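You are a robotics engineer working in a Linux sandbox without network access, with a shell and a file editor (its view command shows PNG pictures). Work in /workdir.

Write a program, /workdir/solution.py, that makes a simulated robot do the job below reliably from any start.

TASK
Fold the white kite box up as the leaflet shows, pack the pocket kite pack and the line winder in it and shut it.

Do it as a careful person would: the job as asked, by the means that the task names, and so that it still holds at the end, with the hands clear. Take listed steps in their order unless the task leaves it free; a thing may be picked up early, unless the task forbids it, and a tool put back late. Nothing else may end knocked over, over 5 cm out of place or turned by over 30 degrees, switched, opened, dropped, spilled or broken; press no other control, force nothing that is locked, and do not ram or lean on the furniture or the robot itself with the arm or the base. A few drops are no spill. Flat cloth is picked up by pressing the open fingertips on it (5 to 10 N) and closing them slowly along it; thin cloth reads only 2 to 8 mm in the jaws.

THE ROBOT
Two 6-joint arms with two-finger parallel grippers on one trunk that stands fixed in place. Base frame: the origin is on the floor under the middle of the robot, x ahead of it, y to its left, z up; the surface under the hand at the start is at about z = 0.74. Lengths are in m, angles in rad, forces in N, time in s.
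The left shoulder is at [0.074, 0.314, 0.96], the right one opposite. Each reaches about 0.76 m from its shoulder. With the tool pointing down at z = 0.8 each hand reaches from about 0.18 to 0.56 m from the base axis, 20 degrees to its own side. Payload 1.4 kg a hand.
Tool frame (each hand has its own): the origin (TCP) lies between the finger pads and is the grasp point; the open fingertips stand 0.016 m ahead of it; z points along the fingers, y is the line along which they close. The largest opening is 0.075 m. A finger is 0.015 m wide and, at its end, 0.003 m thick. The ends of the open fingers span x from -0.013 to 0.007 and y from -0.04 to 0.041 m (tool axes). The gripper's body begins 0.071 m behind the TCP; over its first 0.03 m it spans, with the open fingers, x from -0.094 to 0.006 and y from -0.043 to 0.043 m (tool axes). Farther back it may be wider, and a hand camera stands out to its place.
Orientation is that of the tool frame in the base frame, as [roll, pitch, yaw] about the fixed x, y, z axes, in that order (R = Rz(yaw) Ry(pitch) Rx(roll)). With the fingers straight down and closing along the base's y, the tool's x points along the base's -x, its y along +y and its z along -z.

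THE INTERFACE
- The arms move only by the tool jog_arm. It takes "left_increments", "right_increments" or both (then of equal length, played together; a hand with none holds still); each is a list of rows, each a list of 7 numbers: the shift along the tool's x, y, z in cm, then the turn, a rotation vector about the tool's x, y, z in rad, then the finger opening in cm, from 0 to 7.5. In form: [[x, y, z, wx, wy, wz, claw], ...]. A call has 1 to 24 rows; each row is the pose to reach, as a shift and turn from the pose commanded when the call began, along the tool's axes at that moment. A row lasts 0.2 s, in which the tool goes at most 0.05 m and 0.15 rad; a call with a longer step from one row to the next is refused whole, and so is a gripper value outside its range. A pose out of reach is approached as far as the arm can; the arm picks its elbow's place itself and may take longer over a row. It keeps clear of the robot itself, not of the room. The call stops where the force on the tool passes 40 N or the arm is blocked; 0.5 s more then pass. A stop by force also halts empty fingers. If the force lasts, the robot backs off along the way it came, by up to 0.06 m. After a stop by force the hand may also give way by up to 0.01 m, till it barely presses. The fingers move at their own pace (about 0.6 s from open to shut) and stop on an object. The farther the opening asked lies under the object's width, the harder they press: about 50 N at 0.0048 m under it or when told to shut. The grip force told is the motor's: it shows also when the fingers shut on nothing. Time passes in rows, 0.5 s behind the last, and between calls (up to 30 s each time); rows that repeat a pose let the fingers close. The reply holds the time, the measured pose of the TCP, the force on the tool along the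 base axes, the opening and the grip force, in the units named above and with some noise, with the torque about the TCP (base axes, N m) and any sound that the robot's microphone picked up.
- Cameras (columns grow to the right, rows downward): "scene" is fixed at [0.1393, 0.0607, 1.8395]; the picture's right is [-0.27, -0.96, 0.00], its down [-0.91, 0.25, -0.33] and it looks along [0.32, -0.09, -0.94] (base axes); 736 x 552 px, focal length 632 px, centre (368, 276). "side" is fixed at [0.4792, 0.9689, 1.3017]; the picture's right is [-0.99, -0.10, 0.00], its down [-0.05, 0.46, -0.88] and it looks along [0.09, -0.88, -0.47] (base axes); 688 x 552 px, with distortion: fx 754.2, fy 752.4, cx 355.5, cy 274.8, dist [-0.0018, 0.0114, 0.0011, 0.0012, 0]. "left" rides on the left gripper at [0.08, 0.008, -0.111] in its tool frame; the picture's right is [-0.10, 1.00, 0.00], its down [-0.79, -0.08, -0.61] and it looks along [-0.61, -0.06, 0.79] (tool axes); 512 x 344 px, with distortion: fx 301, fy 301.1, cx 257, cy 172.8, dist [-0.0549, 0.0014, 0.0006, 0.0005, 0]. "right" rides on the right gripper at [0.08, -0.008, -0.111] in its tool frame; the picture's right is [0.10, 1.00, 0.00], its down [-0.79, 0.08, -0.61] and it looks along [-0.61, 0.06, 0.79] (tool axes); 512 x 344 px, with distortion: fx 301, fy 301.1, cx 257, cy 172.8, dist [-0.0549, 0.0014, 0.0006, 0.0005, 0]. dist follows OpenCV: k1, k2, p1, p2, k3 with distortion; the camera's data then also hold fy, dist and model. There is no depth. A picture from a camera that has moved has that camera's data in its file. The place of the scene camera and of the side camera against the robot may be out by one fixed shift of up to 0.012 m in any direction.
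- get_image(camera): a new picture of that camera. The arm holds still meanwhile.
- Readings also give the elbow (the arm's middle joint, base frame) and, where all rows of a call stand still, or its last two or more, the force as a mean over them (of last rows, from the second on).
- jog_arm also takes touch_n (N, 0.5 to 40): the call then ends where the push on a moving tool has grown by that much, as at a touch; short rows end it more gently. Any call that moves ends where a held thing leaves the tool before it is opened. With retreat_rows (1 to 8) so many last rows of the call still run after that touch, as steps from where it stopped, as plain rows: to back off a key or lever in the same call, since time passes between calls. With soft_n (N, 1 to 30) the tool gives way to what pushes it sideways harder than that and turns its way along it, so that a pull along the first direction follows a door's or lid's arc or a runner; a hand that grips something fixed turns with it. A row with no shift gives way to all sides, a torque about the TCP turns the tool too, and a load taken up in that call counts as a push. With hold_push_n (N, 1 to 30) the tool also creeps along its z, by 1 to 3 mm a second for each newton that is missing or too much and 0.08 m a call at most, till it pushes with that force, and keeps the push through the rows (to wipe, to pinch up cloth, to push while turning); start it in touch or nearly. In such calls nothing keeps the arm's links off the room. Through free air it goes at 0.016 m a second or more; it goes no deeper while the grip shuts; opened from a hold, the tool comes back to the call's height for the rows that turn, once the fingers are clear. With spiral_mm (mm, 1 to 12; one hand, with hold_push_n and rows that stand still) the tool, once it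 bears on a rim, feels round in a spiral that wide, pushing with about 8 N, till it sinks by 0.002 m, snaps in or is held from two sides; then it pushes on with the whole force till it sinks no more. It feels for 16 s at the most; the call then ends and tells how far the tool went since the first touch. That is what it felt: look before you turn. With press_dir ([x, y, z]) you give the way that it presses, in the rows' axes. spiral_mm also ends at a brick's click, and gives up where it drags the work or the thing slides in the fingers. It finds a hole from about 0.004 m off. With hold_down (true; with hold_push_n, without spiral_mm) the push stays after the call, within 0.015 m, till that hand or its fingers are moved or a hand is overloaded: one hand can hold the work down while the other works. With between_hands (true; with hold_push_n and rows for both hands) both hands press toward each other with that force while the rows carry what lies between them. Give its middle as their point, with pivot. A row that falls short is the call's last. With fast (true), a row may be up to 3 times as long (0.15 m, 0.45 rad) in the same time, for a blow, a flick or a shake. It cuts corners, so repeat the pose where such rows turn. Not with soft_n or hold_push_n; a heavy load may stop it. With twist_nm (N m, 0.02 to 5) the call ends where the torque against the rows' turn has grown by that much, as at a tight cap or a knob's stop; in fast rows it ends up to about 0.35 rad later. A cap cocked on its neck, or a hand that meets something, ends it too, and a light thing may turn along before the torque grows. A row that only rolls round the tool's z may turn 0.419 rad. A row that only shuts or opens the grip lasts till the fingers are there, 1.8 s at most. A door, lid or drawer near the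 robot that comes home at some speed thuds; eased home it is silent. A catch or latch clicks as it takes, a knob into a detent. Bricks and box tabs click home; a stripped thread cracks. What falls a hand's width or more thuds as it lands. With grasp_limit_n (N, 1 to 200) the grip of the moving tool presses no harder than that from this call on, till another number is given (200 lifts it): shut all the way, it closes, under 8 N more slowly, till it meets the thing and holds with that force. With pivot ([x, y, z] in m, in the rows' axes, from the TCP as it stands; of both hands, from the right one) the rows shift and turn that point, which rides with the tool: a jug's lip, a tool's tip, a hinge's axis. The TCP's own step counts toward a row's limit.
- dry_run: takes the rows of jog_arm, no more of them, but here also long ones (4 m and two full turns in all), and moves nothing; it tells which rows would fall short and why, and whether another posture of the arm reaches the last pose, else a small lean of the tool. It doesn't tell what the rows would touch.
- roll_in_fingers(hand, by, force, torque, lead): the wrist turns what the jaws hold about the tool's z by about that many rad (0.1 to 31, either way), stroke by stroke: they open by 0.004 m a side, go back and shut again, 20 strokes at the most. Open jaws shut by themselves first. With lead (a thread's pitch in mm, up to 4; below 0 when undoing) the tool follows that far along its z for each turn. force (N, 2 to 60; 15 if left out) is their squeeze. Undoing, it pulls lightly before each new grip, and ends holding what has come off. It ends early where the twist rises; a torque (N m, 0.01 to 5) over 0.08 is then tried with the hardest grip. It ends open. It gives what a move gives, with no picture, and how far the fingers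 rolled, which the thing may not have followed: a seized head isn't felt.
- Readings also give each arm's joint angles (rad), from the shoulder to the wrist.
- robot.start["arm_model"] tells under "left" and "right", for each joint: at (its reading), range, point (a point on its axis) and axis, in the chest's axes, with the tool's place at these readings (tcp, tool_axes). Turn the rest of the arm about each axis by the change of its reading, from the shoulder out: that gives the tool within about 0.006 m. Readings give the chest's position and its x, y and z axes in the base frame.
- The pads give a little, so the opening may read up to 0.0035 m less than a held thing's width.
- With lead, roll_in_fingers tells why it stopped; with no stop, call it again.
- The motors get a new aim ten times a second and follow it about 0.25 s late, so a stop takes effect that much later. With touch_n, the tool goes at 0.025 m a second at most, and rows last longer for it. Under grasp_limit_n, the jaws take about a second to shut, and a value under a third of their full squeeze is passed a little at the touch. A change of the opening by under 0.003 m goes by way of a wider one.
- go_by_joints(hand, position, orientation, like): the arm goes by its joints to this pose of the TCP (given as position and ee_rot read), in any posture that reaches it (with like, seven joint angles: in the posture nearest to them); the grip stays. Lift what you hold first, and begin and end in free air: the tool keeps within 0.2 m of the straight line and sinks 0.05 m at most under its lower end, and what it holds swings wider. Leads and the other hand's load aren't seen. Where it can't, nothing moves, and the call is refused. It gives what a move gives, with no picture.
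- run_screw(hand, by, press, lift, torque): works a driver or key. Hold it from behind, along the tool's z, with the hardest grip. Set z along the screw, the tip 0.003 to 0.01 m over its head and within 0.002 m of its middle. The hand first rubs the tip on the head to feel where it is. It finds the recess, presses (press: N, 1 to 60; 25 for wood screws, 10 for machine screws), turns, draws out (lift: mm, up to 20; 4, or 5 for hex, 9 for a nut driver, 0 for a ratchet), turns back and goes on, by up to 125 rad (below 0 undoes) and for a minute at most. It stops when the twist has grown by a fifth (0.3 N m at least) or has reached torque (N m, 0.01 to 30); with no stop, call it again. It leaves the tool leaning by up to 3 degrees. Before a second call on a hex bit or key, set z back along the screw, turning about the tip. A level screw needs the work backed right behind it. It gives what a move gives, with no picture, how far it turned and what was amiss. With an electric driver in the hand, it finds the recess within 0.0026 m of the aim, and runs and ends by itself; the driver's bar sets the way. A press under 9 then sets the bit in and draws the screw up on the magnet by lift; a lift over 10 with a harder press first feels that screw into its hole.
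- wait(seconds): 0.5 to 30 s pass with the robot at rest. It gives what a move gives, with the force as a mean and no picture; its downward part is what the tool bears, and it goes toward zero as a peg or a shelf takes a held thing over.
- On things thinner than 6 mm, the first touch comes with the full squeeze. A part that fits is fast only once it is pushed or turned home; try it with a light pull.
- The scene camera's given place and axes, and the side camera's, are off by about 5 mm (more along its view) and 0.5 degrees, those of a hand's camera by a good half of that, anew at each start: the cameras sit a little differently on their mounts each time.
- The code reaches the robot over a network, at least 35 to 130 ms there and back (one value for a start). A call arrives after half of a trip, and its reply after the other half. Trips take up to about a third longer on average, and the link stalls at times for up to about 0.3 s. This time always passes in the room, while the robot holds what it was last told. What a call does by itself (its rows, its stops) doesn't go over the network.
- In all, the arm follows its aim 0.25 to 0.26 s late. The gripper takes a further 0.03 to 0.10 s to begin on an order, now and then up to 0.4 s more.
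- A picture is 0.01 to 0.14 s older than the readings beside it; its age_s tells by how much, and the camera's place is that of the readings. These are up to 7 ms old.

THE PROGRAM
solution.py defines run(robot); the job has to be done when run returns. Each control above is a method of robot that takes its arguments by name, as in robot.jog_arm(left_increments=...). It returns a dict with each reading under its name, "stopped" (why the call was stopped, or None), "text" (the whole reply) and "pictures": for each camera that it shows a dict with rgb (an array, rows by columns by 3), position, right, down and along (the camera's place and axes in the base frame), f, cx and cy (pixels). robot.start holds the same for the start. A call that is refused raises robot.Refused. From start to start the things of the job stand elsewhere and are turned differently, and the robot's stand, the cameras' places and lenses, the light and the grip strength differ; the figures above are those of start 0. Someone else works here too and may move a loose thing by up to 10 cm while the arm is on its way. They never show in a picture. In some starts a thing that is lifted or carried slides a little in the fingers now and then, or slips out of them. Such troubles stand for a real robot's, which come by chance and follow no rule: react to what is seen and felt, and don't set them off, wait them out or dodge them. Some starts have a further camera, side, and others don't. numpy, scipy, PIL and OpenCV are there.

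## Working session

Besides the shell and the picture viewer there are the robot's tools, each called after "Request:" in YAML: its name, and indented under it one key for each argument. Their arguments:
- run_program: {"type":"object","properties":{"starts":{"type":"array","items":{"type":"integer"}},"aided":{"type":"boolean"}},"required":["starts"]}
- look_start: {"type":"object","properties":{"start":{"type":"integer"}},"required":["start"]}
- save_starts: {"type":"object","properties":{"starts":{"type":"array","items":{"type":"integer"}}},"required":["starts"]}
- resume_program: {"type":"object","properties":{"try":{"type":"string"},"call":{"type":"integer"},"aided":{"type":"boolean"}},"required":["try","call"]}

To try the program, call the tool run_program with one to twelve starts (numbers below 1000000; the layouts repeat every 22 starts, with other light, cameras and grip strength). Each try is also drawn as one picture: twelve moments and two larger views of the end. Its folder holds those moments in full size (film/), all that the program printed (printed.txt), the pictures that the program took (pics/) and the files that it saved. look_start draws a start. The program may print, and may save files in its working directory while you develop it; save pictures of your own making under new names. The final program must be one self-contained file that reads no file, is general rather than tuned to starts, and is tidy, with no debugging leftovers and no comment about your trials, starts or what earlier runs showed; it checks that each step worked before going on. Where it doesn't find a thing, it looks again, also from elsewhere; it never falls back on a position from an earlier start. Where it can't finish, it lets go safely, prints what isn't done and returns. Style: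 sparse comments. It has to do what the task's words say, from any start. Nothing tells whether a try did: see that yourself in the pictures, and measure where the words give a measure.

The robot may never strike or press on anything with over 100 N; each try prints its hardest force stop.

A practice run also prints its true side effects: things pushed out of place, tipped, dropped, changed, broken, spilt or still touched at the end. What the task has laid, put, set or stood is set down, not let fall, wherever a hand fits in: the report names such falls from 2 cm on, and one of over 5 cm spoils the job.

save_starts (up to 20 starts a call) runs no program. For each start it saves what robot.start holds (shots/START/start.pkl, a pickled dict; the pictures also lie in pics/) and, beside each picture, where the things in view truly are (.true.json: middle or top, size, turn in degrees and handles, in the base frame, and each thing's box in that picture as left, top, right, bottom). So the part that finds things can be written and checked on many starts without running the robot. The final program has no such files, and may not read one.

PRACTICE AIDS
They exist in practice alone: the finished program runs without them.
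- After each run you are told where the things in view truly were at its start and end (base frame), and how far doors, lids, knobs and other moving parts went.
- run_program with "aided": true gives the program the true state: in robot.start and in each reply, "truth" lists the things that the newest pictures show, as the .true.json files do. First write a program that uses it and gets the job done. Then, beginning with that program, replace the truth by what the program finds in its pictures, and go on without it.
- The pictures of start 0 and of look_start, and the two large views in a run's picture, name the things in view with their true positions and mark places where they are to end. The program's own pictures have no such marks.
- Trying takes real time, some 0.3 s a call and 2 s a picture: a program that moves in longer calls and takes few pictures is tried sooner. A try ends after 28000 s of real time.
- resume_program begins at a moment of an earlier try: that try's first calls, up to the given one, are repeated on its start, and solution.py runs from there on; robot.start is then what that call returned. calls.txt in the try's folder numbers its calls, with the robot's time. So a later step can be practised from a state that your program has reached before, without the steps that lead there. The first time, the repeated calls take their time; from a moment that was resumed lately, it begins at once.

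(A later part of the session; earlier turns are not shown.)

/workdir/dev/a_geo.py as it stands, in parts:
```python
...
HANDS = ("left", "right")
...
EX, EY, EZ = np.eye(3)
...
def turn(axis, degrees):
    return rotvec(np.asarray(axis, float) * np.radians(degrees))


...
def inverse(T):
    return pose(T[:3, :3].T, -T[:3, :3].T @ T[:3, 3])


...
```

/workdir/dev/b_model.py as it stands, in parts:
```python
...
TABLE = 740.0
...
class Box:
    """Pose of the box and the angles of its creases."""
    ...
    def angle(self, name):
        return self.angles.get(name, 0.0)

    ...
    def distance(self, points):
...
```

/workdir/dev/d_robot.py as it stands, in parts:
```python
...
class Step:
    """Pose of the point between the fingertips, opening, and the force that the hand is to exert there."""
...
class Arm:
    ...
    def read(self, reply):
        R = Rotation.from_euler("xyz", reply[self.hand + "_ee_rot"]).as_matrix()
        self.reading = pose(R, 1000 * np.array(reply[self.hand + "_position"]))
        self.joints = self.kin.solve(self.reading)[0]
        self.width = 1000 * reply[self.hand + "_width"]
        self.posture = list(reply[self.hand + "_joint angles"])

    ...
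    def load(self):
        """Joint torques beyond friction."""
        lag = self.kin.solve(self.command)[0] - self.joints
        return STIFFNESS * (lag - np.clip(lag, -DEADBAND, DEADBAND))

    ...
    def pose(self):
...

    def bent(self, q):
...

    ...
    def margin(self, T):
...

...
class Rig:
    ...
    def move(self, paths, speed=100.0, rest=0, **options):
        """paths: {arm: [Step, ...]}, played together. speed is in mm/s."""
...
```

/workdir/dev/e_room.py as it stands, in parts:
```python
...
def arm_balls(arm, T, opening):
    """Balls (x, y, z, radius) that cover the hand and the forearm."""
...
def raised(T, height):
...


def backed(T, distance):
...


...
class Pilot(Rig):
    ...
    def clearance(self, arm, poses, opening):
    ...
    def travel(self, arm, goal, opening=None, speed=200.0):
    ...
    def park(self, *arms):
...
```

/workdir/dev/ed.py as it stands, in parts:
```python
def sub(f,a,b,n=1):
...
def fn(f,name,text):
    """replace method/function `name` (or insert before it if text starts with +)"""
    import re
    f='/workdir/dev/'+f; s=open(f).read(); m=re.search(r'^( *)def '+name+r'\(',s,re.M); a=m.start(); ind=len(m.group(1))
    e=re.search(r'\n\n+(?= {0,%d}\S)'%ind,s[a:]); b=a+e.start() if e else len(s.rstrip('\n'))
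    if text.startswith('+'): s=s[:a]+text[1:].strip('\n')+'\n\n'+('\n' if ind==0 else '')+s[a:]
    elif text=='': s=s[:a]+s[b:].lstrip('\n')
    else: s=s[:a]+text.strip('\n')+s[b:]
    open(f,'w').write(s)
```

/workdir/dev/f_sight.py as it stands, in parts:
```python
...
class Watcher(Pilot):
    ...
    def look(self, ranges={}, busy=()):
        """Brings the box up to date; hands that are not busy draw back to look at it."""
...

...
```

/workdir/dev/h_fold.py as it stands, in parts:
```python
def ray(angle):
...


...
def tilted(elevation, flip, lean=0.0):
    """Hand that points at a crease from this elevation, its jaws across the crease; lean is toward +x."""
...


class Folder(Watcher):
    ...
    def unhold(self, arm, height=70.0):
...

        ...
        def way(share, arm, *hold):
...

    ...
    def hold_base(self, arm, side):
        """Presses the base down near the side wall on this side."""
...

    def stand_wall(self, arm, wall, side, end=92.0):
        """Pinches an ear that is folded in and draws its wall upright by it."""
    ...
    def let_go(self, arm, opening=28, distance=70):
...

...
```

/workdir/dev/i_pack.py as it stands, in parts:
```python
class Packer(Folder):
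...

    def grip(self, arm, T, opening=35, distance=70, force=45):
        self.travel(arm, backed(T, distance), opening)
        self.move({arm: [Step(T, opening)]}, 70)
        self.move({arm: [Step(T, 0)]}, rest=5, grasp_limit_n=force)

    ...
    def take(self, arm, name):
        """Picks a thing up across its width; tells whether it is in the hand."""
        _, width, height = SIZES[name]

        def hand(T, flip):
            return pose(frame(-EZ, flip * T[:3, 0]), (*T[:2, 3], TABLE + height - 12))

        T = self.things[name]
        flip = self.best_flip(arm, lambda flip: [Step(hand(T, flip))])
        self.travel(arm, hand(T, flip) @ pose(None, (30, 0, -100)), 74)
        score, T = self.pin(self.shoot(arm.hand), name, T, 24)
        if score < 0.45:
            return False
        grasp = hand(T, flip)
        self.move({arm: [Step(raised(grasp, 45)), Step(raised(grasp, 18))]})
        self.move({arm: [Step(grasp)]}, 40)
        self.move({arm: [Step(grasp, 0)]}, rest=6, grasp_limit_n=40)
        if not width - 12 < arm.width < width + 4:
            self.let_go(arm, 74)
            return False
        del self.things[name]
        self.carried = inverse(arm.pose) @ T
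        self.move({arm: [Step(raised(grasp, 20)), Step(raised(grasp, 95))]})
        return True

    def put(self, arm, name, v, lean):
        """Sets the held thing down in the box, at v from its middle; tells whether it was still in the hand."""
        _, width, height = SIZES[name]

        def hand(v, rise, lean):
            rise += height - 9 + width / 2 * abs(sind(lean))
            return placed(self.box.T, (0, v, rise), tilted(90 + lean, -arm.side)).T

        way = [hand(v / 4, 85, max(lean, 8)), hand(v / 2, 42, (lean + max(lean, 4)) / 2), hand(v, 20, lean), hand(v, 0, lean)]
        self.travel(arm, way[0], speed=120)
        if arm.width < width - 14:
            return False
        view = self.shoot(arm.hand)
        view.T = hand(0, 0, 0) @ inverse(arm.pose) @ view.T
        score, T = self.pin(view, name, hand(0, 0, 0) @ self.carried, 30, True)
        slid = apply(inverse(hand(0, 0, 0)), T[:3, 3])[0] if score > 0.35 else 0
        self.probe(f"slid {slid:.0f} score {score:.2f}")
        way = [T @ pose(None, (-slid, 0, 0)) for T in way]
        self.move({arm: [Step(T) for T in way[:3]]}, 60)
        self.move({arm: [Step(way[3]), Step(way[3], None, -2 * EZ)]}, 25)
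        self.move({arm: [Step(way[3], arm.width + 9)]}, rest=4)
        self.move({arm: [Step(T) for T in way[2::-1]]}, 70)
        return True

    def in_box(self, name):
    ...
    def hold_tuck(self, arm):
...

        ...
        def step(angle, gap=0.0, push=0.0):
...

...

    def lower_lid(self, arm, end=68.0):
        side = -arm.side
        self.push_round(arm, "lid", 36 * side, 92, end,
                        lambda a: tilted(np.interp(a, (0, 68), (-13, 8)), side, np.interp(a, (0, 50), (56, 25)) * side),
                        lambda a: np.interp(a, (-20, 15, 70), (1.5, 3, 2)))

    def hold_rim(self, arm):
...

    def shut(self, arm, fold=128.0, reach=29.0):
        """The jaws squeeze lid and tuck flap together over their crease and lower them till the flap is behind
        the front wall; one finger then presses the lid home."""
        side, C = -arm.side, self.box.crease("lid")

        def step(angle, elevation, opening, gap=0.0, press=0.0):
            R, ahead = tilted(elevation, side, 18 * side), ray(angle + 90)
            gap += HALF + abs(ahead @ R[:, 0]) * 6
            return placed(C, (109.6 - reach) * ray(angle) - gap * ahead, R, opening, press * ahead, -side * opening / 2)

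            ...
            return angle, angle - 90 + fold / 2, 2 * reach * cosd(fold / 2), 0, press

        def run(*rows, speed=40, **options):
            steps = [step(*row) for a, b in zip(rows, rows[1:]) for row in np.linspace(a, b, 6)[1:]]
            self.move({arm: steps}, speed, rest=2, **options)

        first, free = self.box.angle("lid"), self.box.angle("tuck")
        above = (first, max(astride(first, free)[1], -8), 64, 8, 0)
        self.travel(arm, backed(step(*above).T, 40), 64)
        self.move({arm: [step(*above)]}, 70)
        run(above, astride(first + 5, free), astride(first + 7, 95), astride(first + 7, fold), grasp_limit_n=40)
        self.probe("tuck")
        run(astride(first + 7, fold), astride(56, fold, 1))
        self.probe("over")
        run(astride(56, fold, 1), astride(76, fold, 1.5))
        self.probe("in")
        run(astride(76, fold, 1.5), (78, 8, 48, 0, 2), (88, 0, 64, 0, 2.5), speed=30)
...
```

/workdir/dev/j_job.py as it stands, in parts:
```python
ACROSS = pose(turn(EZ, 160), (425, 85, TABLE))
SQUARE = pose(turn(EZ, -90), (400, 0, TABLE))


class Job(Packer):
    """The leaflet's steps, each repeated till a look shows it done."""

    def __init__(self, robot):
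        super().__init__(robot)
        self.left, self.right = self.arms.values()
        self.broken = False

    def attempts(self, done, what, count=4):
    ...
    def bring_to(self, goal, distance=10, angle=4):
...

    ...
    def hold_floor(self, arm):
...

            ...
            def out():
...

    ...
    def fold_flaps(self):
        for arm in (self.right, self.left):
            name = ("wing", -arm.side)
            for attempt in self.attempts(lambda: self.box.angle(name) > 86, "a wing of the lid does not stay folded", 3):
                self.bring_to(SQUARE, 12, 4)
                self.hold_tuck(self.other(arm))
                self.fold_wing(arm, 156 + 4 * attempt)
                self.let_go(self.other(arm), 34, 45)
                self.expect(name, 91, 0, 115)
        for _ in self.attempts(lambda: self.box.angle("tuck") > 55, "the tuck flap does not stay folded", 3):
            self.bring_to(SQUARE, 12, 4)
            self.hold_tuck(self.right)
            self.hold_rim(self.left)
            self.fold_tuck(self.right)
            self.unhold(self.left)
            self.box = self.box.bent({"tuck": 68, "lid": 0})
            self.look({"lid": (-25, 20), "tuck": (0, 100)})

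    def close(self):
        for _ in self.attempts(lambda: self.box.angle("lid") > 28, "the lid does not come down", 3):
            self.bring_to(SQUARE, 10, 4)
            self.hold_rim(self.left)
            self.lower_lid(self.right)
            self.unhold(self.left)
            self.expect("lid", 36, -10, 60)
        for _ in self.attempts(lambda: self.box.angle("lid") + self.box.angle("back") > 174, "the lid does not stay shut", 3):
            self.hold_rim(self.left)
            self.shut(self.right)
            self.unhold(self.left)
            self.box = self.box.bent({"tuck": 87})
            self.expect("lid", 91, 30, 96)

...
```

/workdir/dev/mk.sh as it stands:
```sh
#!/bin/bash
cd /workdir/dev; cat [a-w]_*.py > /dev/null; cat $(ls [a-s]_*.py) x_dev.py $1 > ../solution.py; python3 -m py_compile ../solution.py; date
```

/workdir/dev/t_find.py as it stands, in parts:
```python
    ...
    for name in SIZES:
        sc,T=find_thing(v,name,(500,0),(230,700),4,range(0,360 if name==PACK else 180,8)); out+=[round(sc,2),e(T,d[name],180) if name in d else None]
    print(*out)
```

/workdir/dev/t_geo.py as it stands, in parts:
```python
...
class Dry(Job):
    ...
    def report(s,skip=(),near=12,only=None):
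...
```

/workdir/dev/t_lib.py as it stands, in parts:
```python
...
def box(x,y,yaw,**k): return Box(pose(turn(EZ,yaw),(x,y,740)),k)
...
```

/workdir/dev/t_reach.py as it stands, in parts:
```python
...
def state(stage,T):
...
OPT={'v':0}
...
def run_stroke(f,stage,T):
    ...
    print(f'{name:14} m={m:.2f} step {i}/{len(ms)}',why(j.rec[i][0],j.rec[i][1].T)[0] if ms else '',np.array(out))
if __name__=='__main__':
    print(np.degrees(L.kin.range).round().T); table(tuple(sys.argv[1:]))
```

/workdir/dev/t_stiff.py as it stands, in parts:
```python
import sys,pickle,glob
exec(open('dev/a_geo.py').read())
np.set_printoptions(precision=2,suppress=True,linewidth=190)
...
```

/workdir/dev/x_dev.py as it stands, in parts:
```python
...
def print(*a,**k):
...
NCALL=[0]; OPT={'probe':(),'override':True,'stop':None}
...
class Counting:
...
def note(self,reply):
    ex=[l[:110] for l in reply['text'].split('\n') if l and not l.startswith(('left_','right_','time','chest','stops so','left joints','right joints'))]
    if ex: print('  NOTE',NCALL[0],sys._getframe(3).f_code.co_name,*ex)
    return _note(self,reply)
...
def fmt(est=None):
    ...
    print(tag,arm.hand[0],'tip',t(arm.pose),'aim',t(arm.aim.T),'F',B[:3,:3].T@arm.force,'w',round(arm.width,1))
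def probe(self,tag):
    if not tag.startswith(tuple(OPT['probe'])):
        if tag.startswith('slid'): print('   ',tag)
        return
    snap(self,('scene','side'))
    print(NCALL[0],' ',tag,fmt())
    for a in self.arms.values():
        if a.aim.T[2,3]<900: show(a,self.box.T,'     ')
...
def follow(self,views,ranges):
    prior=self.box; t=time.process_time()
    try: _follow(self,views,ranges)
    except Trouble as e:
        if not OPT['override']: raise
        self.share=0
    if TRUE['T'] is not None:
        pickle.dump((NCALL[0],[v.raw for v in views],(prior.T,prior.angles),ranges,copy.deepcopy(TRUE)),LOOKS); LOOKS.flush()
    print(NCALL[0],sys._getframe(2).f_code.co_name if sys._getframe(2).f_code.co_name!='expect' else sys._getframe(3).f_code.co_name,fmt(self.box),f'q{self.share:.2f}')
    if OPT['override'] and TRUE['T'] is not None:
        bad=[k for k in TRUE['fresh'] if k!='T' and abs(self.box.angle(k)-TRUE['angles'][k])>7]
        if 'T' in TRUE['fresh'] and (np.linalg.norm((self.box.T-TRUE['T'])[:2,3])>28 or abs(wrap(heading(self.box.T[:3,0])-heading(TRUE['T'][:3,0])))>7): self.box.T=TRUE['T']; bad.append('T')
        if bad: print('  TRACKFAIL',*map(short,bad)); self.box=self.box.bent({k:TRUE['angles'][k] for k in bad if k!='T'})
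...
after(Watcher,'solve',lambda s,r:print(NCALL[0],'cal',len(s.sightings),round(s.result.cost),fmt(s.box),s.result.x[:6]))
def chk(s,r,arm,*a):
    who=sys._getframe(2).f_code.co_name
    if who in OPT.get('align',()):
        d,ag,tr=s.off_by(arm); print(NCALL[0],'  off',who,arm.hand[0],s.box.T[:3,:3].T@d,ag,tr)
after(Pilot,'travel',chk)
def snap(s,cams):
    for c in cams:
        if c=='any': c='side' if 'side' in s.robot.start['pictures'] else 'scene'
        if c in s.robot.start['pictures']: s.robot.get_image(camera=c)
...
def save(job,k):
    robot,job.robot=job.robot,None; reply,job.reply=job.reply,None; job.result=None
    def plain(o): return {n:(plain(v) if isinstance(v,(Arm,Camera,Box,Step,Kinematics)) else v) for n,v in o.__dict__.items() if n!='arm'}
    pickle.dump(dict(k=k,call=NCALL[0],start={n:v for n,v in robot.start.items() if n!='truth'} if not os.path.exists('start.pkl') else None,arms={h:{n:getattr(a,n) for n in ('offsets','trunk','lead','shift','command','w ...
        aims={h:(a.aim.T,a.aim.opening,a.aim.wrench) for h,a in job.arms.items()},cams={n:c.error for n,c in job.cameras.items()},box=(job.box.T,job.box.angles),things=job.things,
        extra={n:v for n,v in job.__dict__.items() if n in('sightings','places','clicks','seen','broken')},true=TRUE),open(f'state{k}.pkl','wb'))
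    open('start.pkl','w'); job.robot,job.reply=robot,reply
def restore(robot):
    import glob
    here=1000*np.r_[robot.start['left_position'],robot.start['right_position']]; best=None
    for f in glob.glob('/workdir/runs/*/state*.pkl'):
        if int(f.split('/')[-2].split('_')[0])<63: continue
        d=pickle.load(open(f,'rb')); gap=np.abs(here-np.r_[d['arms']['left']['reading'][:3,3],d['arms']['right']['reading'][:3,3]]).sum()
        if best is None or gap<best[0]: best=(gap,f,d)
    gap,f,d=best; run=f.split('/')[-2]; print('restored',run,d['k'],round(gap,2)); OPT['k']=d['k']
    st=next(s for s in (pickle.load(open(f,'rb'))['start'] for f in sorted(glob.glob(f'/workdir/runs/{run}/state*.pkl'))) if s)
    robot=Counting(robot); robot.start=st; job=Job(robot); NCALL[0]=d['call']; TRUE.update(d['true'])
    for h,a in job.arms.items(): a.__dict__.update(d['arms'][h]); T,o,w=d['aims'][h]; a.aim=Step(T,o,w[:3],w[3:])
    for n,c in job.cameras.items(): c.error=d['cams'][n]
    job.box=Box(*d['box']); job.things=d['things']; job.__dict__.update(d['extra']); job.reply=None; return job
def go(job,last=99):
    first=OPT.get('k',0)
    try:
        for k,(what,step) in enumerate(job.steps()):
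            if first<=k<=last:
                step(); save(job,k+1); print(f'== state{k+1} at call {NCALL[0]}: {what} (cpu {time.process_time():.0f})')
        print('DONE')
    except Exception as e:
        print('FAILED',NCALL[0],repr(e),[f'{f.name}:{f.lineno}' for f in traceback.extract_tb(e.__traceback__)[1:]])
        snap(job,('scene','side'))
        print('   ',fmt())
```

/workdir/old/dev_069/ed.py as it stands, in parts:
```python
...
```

```bash
cd /workdir && python3 - <<'E'
exec(open('/workdir/dev/ed.py').read())
sub('i_pack.py','def shut(self, arm, fold=128.0, reach=29.0):','def shut(self, arm, fold=128.0, reach=29.0, lean=30.0):')
sub('i_pack.py','tilted(elevation, side, 18 * side), ray(angle + 90)','tilted(elevation, side, np.interp(angle, (48, 76), (lean, 18)) * side), ray(angle + 90)')
sub('i_pack.py','def lower_lid(self, arm, end=68.0)','def lower_lid(self, arm, end=74.0)')
sub('i_pack.py','(56, 25)) * side','(64, 25)) * side')
sub('i_pack.py','self.travel(arm, backed(step(*above).T, 40), 64)','self.travel(arm, raised(step(*above).T, 32), 64)')
E
cat > /tmp/t.py <<'E'
exec(open('/workdir/dev/t_reach.py').read().split("if __name__")[0])
d=pickle.load(open('/workdir/runs/069_start1/state11.pkl','rb')); T,a=d['box']
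def D(T,a):
    j=Dry(Box(T,a))
    for h,arm in j.arms.items(): arm.offsets=d['arms'][h]['offsets']; arm.trunk=d['arms'][h]['trunk']
    return j
for x,y,yaw in ((402,0,-88),(390,0,-93),(385,0,-95),(385,-15,-95),(375,0,-95)):
 T=pose(turn(EZ,yaw),(x,y,740)); out=[]
 for lean in (18,30,40):
  j=D(T,{**a,'lid':39}); j.shut(j.right,lean=lean); out.append(np.array([arm.margin(t.T) for arm,t,o in j.rec])[[0,1,3,6,9]])
 j=D(T,a); j.lower_lid(j.right); lo=min(arm.margin(t.T) for arm,t,o in j.rec)
 j=D(T,a); j.hold_rim(j.left); j.unhold(j.left); ri=min(arm.margin(t.T) for arm,t,o in j.rec)
 print(x,y,yaw,*out,'lower',round(lo,2),'rim',round(ri,2))
j=D(pose(turn(EZ,-94),(388,0,740)),{**a,'lid':44,'tuck':72}); j.hold_rim(j.left); j.shut(j.right); j.report(only=range(3,14),near=9)
for f in (lambda j:j.hold_floor(j.left),lambda j:j.stand_wall(j.right,'back',1,93),lambda j:j.stand_wall(j.right,'back',1,87.5),lambda j:j.hold_base(j.left,-1)):
  j=D(SQUARE,{**state(4,SQUARE).angles,'back':89}); f(j); j.report(near=9,only=(1,2,3,5))
  print('  wrist',[round((j.box.distance(b[:,:3])-b[:,3]).min()) for b in (arm_balls(arm,t.T,0)[22:] for arm,t,o in j.rec)])
for name,stage,T,f in S:
  j,m=run_stroke(f,stage,T); j.box=state(stage,T).bent({'back':90} if stage>=2 else {})
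  print(name,min(round((j.box.distance(b[:,:3])-b[:,3]).min()) for b in (arm_balls(arm,t.T,0)[22:] for arm,t,o in j.rec)),end='; ')
E
python3 /tmp/t.py
```

```text
402 0 -88 [-0.14  0.05  0.08  0.11  0.35] [0.2  0.33 0.35 0.38 0.58] [0.42 0.54 0.55 0.58 0.77] lower 0.26 rim 0.15
390 0 -93 [0.04 0.19 0.21 0.23 0.43] [0.35 0.47 0.48 0.51 0.69] [0.58 0.69 0.71 0.74 0.9 ] lower 0.42 rim 0.27
385 0 -95 [0.1  0.23 0.25 0.28 0.46] [0.4  0.52 0.53 0.56 0.73] [0.64 0.75 0.77 0.79 0.91] lower 0.43 rim 0.31
385 -15 -95 [0.12 0.25 0.27 0.3  0.48] [0.4  0.52 0.53 0.56 0.73] [0.62 0.74 0.75 0.78 0.9 ] lower 0.42 rim 0.26
375 0 -95 [0.14 0.27 0.29 0.32 0.49] [0.43 0.55 0.57 0.59 0.75] [0.67 0.78 0.8  0.82 0.92] lower 0.43 rim 0.3
3 l [-90. -22.  65.] m0.29  t-:-1@[-7, 3, 0] o-:-0@[-7, 3, 0] i-:1@[-2, 3, 0] w-:5@[8, -4, -7] fe-:8@[-7, 3, 0]
4 r [  0.  -8. 171.] m0.40 mate43
5 r [  0.  -8. 139.] m0.52 mate34 tuck:7@[8, 32, 0] lid:7@[8, -32, 0]
6 r [  0.  -9. 136.] m0.55 mate33 tuck:4@[8, 30, 0] lid:4@[8, -30, 0]
7 r [  0. -10. 134.] m0.57 mate31 tuck:1@[8, 29, 0] lid:1@[8, -29, 0]
8 r [  0. -11. 131.] m0.60 mate30 lid:-1@[8, -27, 0] tuck:-1@[8, 30, 0]
9 r [  0. -12. 129.] m0.62 mate28 tuck:-1@[-2, 25, 0] lid:-1@[-2, -25, 0]
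10 r [  0. -12. 126.] m0.64 mate26 tuck:-1@[-7, 26, 0] lid:-1@[-2, -26, 0]
11 r [  0. -12. 125.] m0.70 mate24 lid:-1@[2, -23, -7] tuck:-1@[8, 23, -14]
12 r [  0. -12. 123.] m0.76 mate23 lid:-1@[-7, -25, 0] tuck:-1@[-12, 22, -7]
13 r [  0. -12. 122.] m0.82 mate22 lid:-1@[8, -21, -14] tuck:-1@[0, 26, -14]
1 l [-42.  -8.  12.] m1.10  base:6@[8, -3, 0] table:9@[8, -3, 0]
2 l [-42.  -8.   3.] m1.09  base:-1@[3, -3, 0] table:-0@[8, -3, 0]
3 l [-42.  -8.   3.] m1.09  base:-1@[3, -3, 0] table:-0@[8, -3, 0]
  wrist [33, 28, 28, 28]
1 r [90. 25. 33.] m0.96 
2 r [90. 25. 33.] m0.96  be+:-1@[-7, 0, 0] fe+:9@[9, 0, -28]
3 r [90. 24. 32.] m0.94  be+:-1@[-7, 0, 0] fe+:7@[9, 0, -28]
5 r [90. 23. 31.] m0.89  be+:-0@[-7, 0, 0] fe+:4@[9, 0, -35]
  wrist [94, 40, 40, 45, 50, 55]
1 r [90. 25. 33.] m0.96 
2 r [90. 25. 33.] m0.96  be+:-1@[-7, 0, 0] fe+:9@[9, 0, -28]
3 r [90. 25. 33.] m0.97  be+:-1@[-7, 0, 0] lid:8@[-94, 22, -86] w+:8@[-94, 0, -86]
5 r [90. 26. 34.] m0.99  be+:-1@[-7, 0, 0] lid:5@[-94, 22, -86] w+:5@[-94, 0, -86]
  wrist [94, 40, 40, 38, 36, 34]
1 l [-37.  -8.  15.] m0.97  base:8@[8, 3, 0]
2 l [-37.  -8.   6.] m0.96  base:-1@[8, 3, 0] table:2@[8, 3, 0]
3 l [-37.  -8.   6.] m0.96  base:-1@[8, 3, 0] table:2@[8, 3, 0]
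  wrist [37, 30, 30, 30]
scoop front 99; pinch front 21; tip 122; push 77; ear front 1 25; ear front -1 25; ear back 1 24; ear back -1 24; floor 24; stand front 1 21; stand front -1 21; stand back 1 -11; stand back -1 -11; scoop 1 23; scoop -1 23; base 1 27; base -1 27; roll 1 40; roll -1 40; regain 40; hold tuck 136; wing 95; tuck 47; rim 102; lower 71; shut 78; 
```

```bash
cd /workdir && python3 - <<'E'
exec(open('/workdir/dev/ed.py').read())
sub('i_pack.py','lean=30.0','lean=33.0')
sub('i_pack.py','''        self.carried = inverse(arm.pose) @ T
''','''        self.carried, self.held = inverse(arm.pose) @ T, {arm: grasp}
''')
sub('i_pack.py','''    def grip(self''','''    def __init__(self, robot):
        super().__init__(robot)
        self.carried, self.held = None, {}

    def grip(self''')
sub('i_pack.py','''        if arm.width < width - 14:
            return False
''','''        self.held = {}
        if arm.width < width - 14:
            return
''')
sub('i_pack.py','''at v from its middle; tells whether it was still in the hand."""''','''at v from its middle."""''')
sub('i_pack.py','''        self.move({arm: [Step(T) for T in way[2::-1]]}, 70)
        return True
''','''        self.move({arm: [Step(T) for T in way[2::-1]]}, 70)
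''')
sub('j_job.py','SQUARE = pose(turn(EZ, -90), (400, 0, TABLE))','SQUARE = pose(turn(EZ, -90), (400, 0, TABLE))\nCLOSER = pose(turn(EZ, -92), (394, 0, TABLE))')
sub('j_job.py','''            self.bring_to(SQUARE, 12, 4)
            self.hold_tuck(self.right)''','''            self.bring_to(CLOSER, 13, 4.5)
            self.hold_tuck(self.right)''')
sub('j_job.py','self.bring_to(SQUARE, 10, 4)','self.bring_to(CLOSER, 14, 5)')
fn('j_job.py','steps','''+
    def let_all_go(self):
        for arm in self.arms.values():
            if arm in self.held:
                self.travel(arm, raised(self.held[arm], 60), speed=120)
                self.move({arm: [Step(self.held.pop(arm))]}, 28)
                self.let_go(arm, 74)
            elif self.clearance(arm, [arm.aim.T], arm.width) < 12:
                self.let_go(arm, min(arm.width + 14, 75), 60)
        self.park()

    def carry_out(self, step, tries=3):
        """Does a step; after trouble it frees the hands, looks and begins the step anew. Returns what went wrong."""
        trouble = None
        for _ in range(tries):
            try:
                if trouble and self.views:
                    self.look()
                return step()
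            except (Trouble, self.robot.Refused) as error:
                trouble = error
                self.probe(error)
            with suppress(Trouble, self.robot.Refused):
                self.let_all_go()
        return trouble
''')
sub('a_geo.py','import re\n','import re\nfrom contextlib import suppress\n')
# dev harness
sub('x_dev.py','''def probe(self,tag):
''','''def probe(self,tag):
    if isinstance(tag,Exception): print('TROUBLE',NCALL[0],repr(tag),[f'{f.name}:{f.lineno}' for f in traceback.extract_tb(tag.__traceback__)[1:]]); snap(self,('scene','side')); return
    if tag.startswith('gap'): print('   ',NCALL[0],tag,'z',round(min(a.pose[2,3] for a in self.arms.values() if a.width>5)-740) if max(a.width for a in self.arms.values())>5 else ''); return
''')
sub('x_dev.py',"    if ex: print('  NOTE'","""    F=[f"{h[0]}{np.linalg.norm(reply[h+'_force']):.0f}" for h in HANDS if np.linalg.norm(reply[h+'_force'])>29]
    fr=sys._getframe(1)
    while fr.f_code.co_name in ('play','move','new','run','squeeze','bear'): fr=fr.f_back
    if ex or F: print('  NOTE',NCALL[0],f'{fr.f_code.co_name}:{fr.f_lineno}',*F,*ex)
    if NCALL[0]>OPT.get('cap',1e9): raise KeyboardInterrupt
    if 0: print('  NOTE'""")
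sub('x_dev.py',"fmt(self.box),f'q{self.share:.2f}')","fmt(self.box),f'F{self.box.angle(\"front\"):.0f} B{self.box.angle(\"back\"):.0f} q{self.share:.2f}')")
sub('x_dev.py',"'clicks','seen','broken')","'clicks','seen','broken','latched')")
sub('x_dev.py',"'joints','width')","'joints','width','lost')")
sub('x_dev.py',"job.reply=None; return job","job.reply=None; return job")
sub('x_dev.py',"step(); save(job,k+1)","t=job.carry_out(step,2)\n                if t: raise t\n                save(job,k+1)")
sub('x_dev.py',"    except Exception as e:\n        print('FAILED'","    except (Exception,KeyboardInterrupt) as e:\n        print('FAILED'")
sub('x_dev.py',"    try:\n        for k,(what,step)","    try:\n        if first>1: job.look()\n        for k,(what,step)")
E
python3 - <<'E'
s=open('/workdir/dev/x_dev.py').read()
a=s.index('def chk('); b=s.index('def snap(')
open('/workdir/dev/x_dev.py','w').write(s[:a]+s[b:])
E
cat > dev/e1.py <<'E'
def run(robot):
    v=int(abs(robot.start['left_position'][0])*1e4)%4
    OPT['v']=v%2; print('variant',v)
    if v==3: OPT['rounds']=0
    OPT.update(cap=800,cams=('any',),probe=('pushed','rolled','tuck','over','in','down','pressed'))
    go(Job(Counting(robot)))
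E
python3 - <<'E'
import pickle
print({n:int(abs(pickle.load(open(f'/workdir/shots/{n}/start.pkl','rb'))['left_position'][0])*1e4)%4 for n in range(22)})
E
sed -i 's/(500,0),(230,700)/vec(500,0,740+SIZES[name][2]),(230,700)/' dev/t_find.py; python3 dev/t_find.py; dev/mk.sh e1.py; python3 dev/t_reach.py shut lower
```

```text
{0: 1, 1: 2, 2: 0, 3: 1, 4: 3, 5: 0, 6: 1, 7: 2, 8: 1, 9: 3, 10: 1, 11: 1, 12: 1, 13: 0, 14: 2, 15: 2, 16: 1, 17: 0, 18: 3, 19: 2, 20: 1, 21: 3}
0 ([-2, -5], np.float64(0.1)) 374 383 0.85 ([-5, -8], np.float64(4.0)) 0.82 ([0, -2], np.float64(-3.0))
1 ([-9, 4], np.float64(-0.6)) 309 384 0.8 ([-7, -1], np.float64(3.0)) 0.82 ([-9, 12], np.float64(2.0))
2 ([-7, 11], np.float64(0.8)) 334 385 0.22 ([-85, -660], np.float64(-83.0)) 0.58 ([-4, 14], np.float64(0.0))
3 ([2, 3], np.float64(0.4)) 370 383 0.81 ([1, 1], np.float64(4.0)) 0.81 ([0, 5], np.float64(-4.0))
4 ([-9, 17], np.float64(0.5)) 243 384 0.59 ([-4, 16], np.float64(-8.0)) 0.82 ([-13, 17], np.float64(3.0))
5 ([-8, 11], np.float64(0.1)) 270 382 0.09 ([276, -381], np.float64(-60.0)) 0.09 ([201, 331], np.float64(-29.0))
6 ([18, 11], np.float64(-0.2)) 313 382 0.84 ([16, 10], np.float64(4.0)) 0.38 ([20, 11], np.float64(-5.0))
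7 ([4, -2], np.float64(0.2)) 377 383 0.88 ([1, -4], np.float64(0.0)) 0.34 ([9, -4], np.float64(5.0))
8 ([13, -8], np.float64(0.6)) 309 383 0.39 ([-105, 202], np.float64(-50.0)) 0.85 ([12, -3], np.float64(-1.0))
9 ([-5, -1], np.float64(0.4)) 263 383 0.82 ([-8, -6], np.float64(-2.0)) 0.39 ([-2, 7], np.float64(0.0))
10 ([3, 15], np.float64(0.5)) 247 382 0.77 ([3, 10], np.float64(0.0)) 0.77 ([4, 14], np.float64(-1.0))
11 ([1, 1], np.float64(-0.0)) 379 382 0.83 ([2, -3], np.float64(0.0)) 0.83 ([-6, 5], np.float64(-2.0))
12 ([-13, -20], np.float64(0.5)) 341 383 0.2 ([-99, -706], np.float64(-72.0)) 0.86 ([-9, -17], np.float64(-3.0))
13 ([-4, -1], np.float64(0.5)) 326 383 0.74 ([-3, -5], np.float64(0.0)) 0.87 ([-6, 0], np.float64(0.0))
14 ([-6, 2], np.float64(0.1)) 375 382 0.72 ([-3, -3], np.float64(6.0)) 0.82 ([-3, 5], np.float64(-1.0))
15 ([5, 12], np.float64(-0.4)) 273 383 0.63 ([2, 16], np.float64(10.0)) 0.19 ([227, -418], np.float64(25.0))
16 ([13, -7], np.float64(-0.4)) 355 382 0.44 ([-184, 136], np.float64(23.0)) 0.85 ([12, -5], np.float64(-2.0))
17 ([0, -3], np.float64(-0.1)) 362 383 0.55 ([-2, -9], np.float64(3.0)) 0.77 ([-1, 3], np.float64(2.0))
18 ([-20, -4], np.float64(-0.2)) 297 383 0.4 ([-64, 273], np.float64(-38.0)) 0.17 ([-17, -5], np.float64(-2.0))
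19 ([-13, -2], np.float64(0.0)) 381 384 0.87 ([-17, -5], np.float64(2.0)) 0.84 ([-13, 4], np.float64(2.0))
20 ([11, -9], np.float64(1.0)) 320 382 0.82 ([5, -15], np.float64(-1.0)) 0.85 ([15, -8], np.float64(2.0))
21 ([-4, 12], np.float64(0.1)) 336 383 0.82 ([-2, 9], np.float64(1.0)) 0.85 ([-8, 14], np.float64(0.0))
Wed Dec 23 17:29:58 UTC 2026
[[-148.  -88.    2.  -88.    2. -118.]
 [ 173.  118.  175.   88.  178.  118.]]
lower          m=0.44 step 0/19 [ 15.  43.  71.  51.  28. -57.] [0.44 0.43 0.43 0.45 0.46 0.39]
shut           m=0.49 step 6/40 [ 32.  41.  73.  60.  54. -51.] [0.54 0.43 0.48 0.49 0.59 0.39]
```

Request:
run_program:
  starts: [13,14,15,16,17,18,19,20,21,0,5,10]
  aided: true

```text
start 13: the program ran to its end; ended at 976 s after 490 calls; force stops 0; side effects: none; picture: runs/070_start13/film.png
truly, at the start (base frame, m): white kite box middle [0.485, 0.025, 0.741], turned 130.0 degrees; pocket kite pack middle [0.427, 0.367, 0.749], turned -148.0 degrees; white kite box inside top [0.482, 0.022, 0.743], turned 130.0 degrees; line winder middle [0.558, -0.254, 0.748], turned 64.0 degrees; white kite box right back ear middle [0.346, 0.057, 0.741], turned to 0.0 degrees (shut 90.0, open 0.0); white kite box right lid wing middle [0.288, -0.008, 0.741], turned to 0.0 degrees (shut 90.0, open 0.0); white kite box right inner wall middle [0.363, 0.168, 0.741], turned to 0.0 degrees (shut 90.0, open 0.0); white kite box right wall top middle [0.384, 0.143, 0.741], turned to 0.0 degrees (shut 90.0, open 0.0); white kite box right outer wall middle [0.406, 0.118, 0.741], turned to -0.0 degrees (shut 90.0, open 0.0); white kite box back wall middle [0.42, -0.031, 0.741], turned to -0.0 degrees (shut 90.0, open 0.0); white kite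 box lid middle [0.356, -0.086, 0.741], turned to -0.0 degrees (shut 90.0, open 0.0); white kite box right front ear middle [0.475, 0.167, 0.741], turned to -0.0 degrees (shut 90.0, open 0.0); white kite box tuck flap middle [0.294, -0.138, 0.741], turned to -0.0 degrees (shut 90.0, open 0.0); white kite box left lid wing middle [0.422, -0.165, 0.741], turned to 0.0 degrees (shut 90.0, open 0.0); white kite box front wall middle [0.551, 0.08, 0.741], turned to 0.0 degrees (shut 90.0, open 0.0); white kite box left back ear middle [0.495, -0.118, 0.741], turned to 0.0 degrees (shut 90.0, open 0.0)
truly, at the end (base frame, m): white kite box middle [0.404, 0.005, 0.741], turned -88.0 degrees; pocket kite pack middle [0.428, 0.01, 0.752], turned 93.0 degrees; white kite box inside top [0.408, 0.006, 0.743], turned -88.0 degrees; line winder middle [0.493, -0.376, 0.748], turned 64.0 degrees; white kite box left lid wing middle [0.463, 0.112, 0.856], turned to 0.1 degrees (shut 90.0, open 0.0); white kite box right lid wing middle [0.471, -0.096, 0.856], turned to 0.1 degrees (shut 90.0, open 0.0); white kite box left wall top middle [0.4, 0.096, 0.801], turned to 80.1 degrees (shut 90.0, open 0.0); white kite box left outer wall middle [0.4, 0.099, 0.771], turned to 89.6 degrees (shut 90.0, open 0.0); white kite box left inner wall middle [0.4, 0.092, 0.773], turned to 99.1 degrees (shut 90.0, open 0.0); white kite box left front ear middle [0.367, 0.094, 0.771], turned to 89.5 degrees (shut 90.0, open 0.0); white kite box tuck flap middle [0.471, 0.008, 0.936], turned to 0.9 degrees (shut 90.0, open 0.0); white kite box right wall top middle [0.407, -0.085, 0.801], turned to 83.6 degrees (shut 90.0, open 0.0); white kite box left back ear middle [0.433, 0.097, 0.771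], turned to 89.5 degrees (shut 90.0, open 0.0); white kite box lid middle [0.467, 0.008, 0.855], turned to -0.1 degrees (shut 90.0, open 0.0); white kite box right outer wall middle [0.407, -0.088, 0.771], turned to 89.5 degrees (shut 90.0, open 0.0); white kite box right front ear middle [0.374, -0.086, 0.771], turned to 89.5 degrees (shut 90.0, open 0.0)
truly, parts that move: white kite box right back ear turns from 90 (shut) to 0 (open) degrees: 0 at the start, -28 to 149.2 on the way, 89.5 at the end; white kite box right lid wing turns from 90 (shut) to 0 (open) degrees: 0 at the start, 0 to 0.1 on the way, 0.1 at the end; white kite box right inner wall turns from 90 (shut) to 0 (open) degrees: 0 at the start, -0.4 to 104.9 on the way, 95.7 at the end; white kite box right wall top turns from 90 (shut) to 0 (open) degrees: 0 at the start, 0 to 98.7 on the way, 83.6 at the end; white kite box right outer wall turns from 90 (shut) to 0 (open) degrees: -0 at the start, -0.2 to 90.5 on the way, 89.5 at the end; white kite box back wall turns from 90 (shut) to 0 (open) degrees: -0 at the start, -0.1 to 148.5 on the way, 86.7 at the end; white kite box lid turns from 90 (shut) to 0 (open) degrees: -0 at the start, -0.1 to 5.5 on the way, -0.1 at the end; white kite box right front ear turns from 90 (shut) to 0 (open) degrees: -0 at the start, -29.6 to 149.8 on the way, 89.5 at the end

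start 14: the program ran to its end; ended at 871 s after 478 calls; force stops 2, the hardest at 40 N; side effects: none; picture: runs/070_start14/film.png
truly, at the start (base frame, m): white kite box middle [0.373, -0.082, 0.741], turned -105.0 degrees; pocket kite pack middle [0.343, 0.305, 0.749], turned -106.0 degrees; white kite box inside top [0.377, -0.083, 0.743], turned -105.0 degrees; line winder middle [0.399, -0.467, 0.748], turned 33.0 degrees; white kite box left front ear middle [0.321, 0.051, 0.741], turned to -0.0 degrees (shut 90.0, open 0.0); white kite box front wall middle [0.29, -0.06, 0.741], turned to 0.0 degrees (shut 90.0, open 0.0); white kite box left outer wall middle [0.404, 0.037, 0.741], turned to -0.0 degrees (shut 90.0, open 0.0); white kite box left wall top middle [0.413, 0.069, 0.741], turned to 0.0 degrees (shut 90.0, open 0.0); white kite box right front ear middle [0.262, -0.171, 0.741], turned to -0.0 degrees (shut 90.0, open 0.0); white kite box left inner wall middle [0.421, 0.1, 0.741], turned to 0.0 degrees (shut 90.0, open 0.0); white kite box right outer wall middle [0.342, -0.201, 0.741], turned to -0.0 degrees (shut 90.0, open 0.0); white kite box right wall top middle [0.333, -0.233, 0.741], turned to 0.0 degrees (shut 90.0, open 0.0); white kite box right inner wall middle [0.325, -0.264, 0.741], turned to 0.0 degrees (shut 90.0, open 0.0); white kite box left back ear middle [0.484, 0.007, 0.741], turned to 0.0 degrees (shut 90.0, open 0.0); white kite box right back ear middle [0.425, -0.215, 0.741], turned to 0.0 degrees (shut 90.0, open 0.0); white kite box back wall middle [0.456, -0.104, 0.741], turned to -0.0 degrees (shut 90.0, open 0.0)
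truly, at the end (base frame, m): white kite box middle [0.401, 0.002, 0.741], turned -89.0 degrees; pocket kite pack middle [0.426, 0.005, 0.752], turned 91.0 degrees; white kite box inside top [0.405, 0.002, 0.743], turned -89.0 degrees; line winder middle [0.399, -0.467, 0.748], turned 33.0 degrees; white kite box left lid wing middle [0.463, 0.107, 0.856], turned to -0.1 degrees (shut 90.0, open 0.0); white kite box right lid wing middle [0.466, -0.101, 0.856], turned to 0.2 degrees (shut 90.0, open 0.0); white kite box left wall top middle [0.399, 0.092, 0.801], turned to 83.1 degrees (shut 90.0, open 0.0); white kite box left outer wall middle [0.399, 0.095, 0.771], turned to 89.5 degrees (shut 90.0, open 0.0); white kite box left front ear middle [0.366, 0.091, 0.771], turned to 89.5 degrees (shut 90.0, open 0.0); white kite box left inner wall middle [0.399, 0.088, 0.772], turned to 96.2 degrees (shut 90.0, open 0.0); white kite box right wall top middle [0.402, -0.088, 0.801], turned to 80.9 degrees (shut 90.0, open 0.0); white kite box left back ear middle [0.432, 0.093, 0.771], turned to 89.5 degrees (shut 90.0, open 0.0); white kite box tuck flap middle [0.47, 0.003, 0.936], turned to 0.1 degrees (shut 90.0, open 0.0); white kite box right outer wall middle [0.402, -0.092, 0.771], turned to 89.6 degrees (shut 90.0, open 0.0); white kite box right front ear middle [0.369, -0.089, 0.771], turned to 89.5 degrees (shut 90.0, open 0.0); white kite box right inner wall middle [0.402, -0.085, 0.773], turned to 98.3 degrees (shut 90.0, open 0.0)
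truly, parts that move: white kite box left front ear turns from 90 (shut) to 0 (open) degrees: -0 at the start, -30.2 to 149.2 on the way, 89.5 at the end; white kite box front wall turns from 90 (shut) to 0 (open) degrees: 0 at the start, 0 to 149.2 on the way, 86.4 at the end; white kite box left outer wall turns from 90 (shut) to 0 (open) degrees: -0 at the start, -0.2 to 90.5 on the way, 89.5 at the end; white kite box left wall top turns from 90 (shut) to 0 (open) degrees: 0 at the start, 0 to 98.1 on the way, 83.1 at the end; white kite box right front ear turns from 90 (shut) to 0 (open) degrees: -0 at the start, -30.2 to 151.5 on the way, 89.5 at the end; white kite box left inner wall turns from 90 (shut) to 0 (open) degrees: 0 at the start, -0.2 to 103 on the way, 96.2 at the end; white kite box right outer wall turns from 90 (shut) to 0 (open) degrees: -0 at the start, -0.3 to 90.5 on the way, 89.6 at the end; white kite box right wall top turns from 90 (shut) to 0 (open) degrees: 0 at the start, 0 to 98.4 on the way, 80.9 at the end

start 15: the program ran to its end; ended at 992 s after 500 calls; force stops 2, the hardest at 40 N; side effects: none; picture: runs/070_start15/film.png
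truly, at the start (base frame, m): white kite box middle [0.482, 0.181, 0.741], turned 140.0 degrees; pocket kite pack middle [0.366, 0.438, 0.749], turned 138.0 degrees; white kite box inside top [0.48, 0.178, 0.743], turned 140.0 degrees; line winder middle [0.357, -0.232, 0.748], turned 23.0 degrees; white kite box right inner wall middle [0.338, 0.302, 0.741], turned to 0.0 degrees (shut 90.0, open 0.0); white kite box right wall top middle [0.363, 0.281, 0.741], turned to 0.0 degrees (shut 90.0, open 0.0); white kite box right outer wall middle [0.388, 0.26, 0.741], turned to -0.0 degrees (shut 90.0, open 0.0); white kite box tuck flap middle [0.322, -0.012, 0.741], turned to -0.0 degrees (shut 90.0, open 0.0); white kite box right back ear middle [0.34, 0.19, 0.741], turned to 0.0 degrees (shut 90.0, open 0.0); white kite box right front ear middle [0.448, 0.32, 0.741], turned to -0.0 degrees (shut 90.0, open 0.0); white kite box lid middle [0.373, 0.05, 0.741], turned to -0.0 degrees (shut 90.0, open 0.0); white kite box right lid wing middle [0.293, 0.116, 0.741], turned to 0.0 degrees (shut 90.0, open 0.0); white kite box left lid wing middle [0.453, -0.017, 0.741], turned to 0.0 degrees (shut 90.0, open 0.0); white kite box back wall middle [0.427, 0.115, 0.741], turned to -0.0 degrees (shut 90.0, open 0.0); white kite box front wall middle [0.537, 0.247, 0.741], turned to 0.0 degrees (shut 90.0, open 0.0); white kite box left back ear middle [0.517, 0.043, 0.741], turned to 0.0 degrees (shut 90.0, open 0.0)
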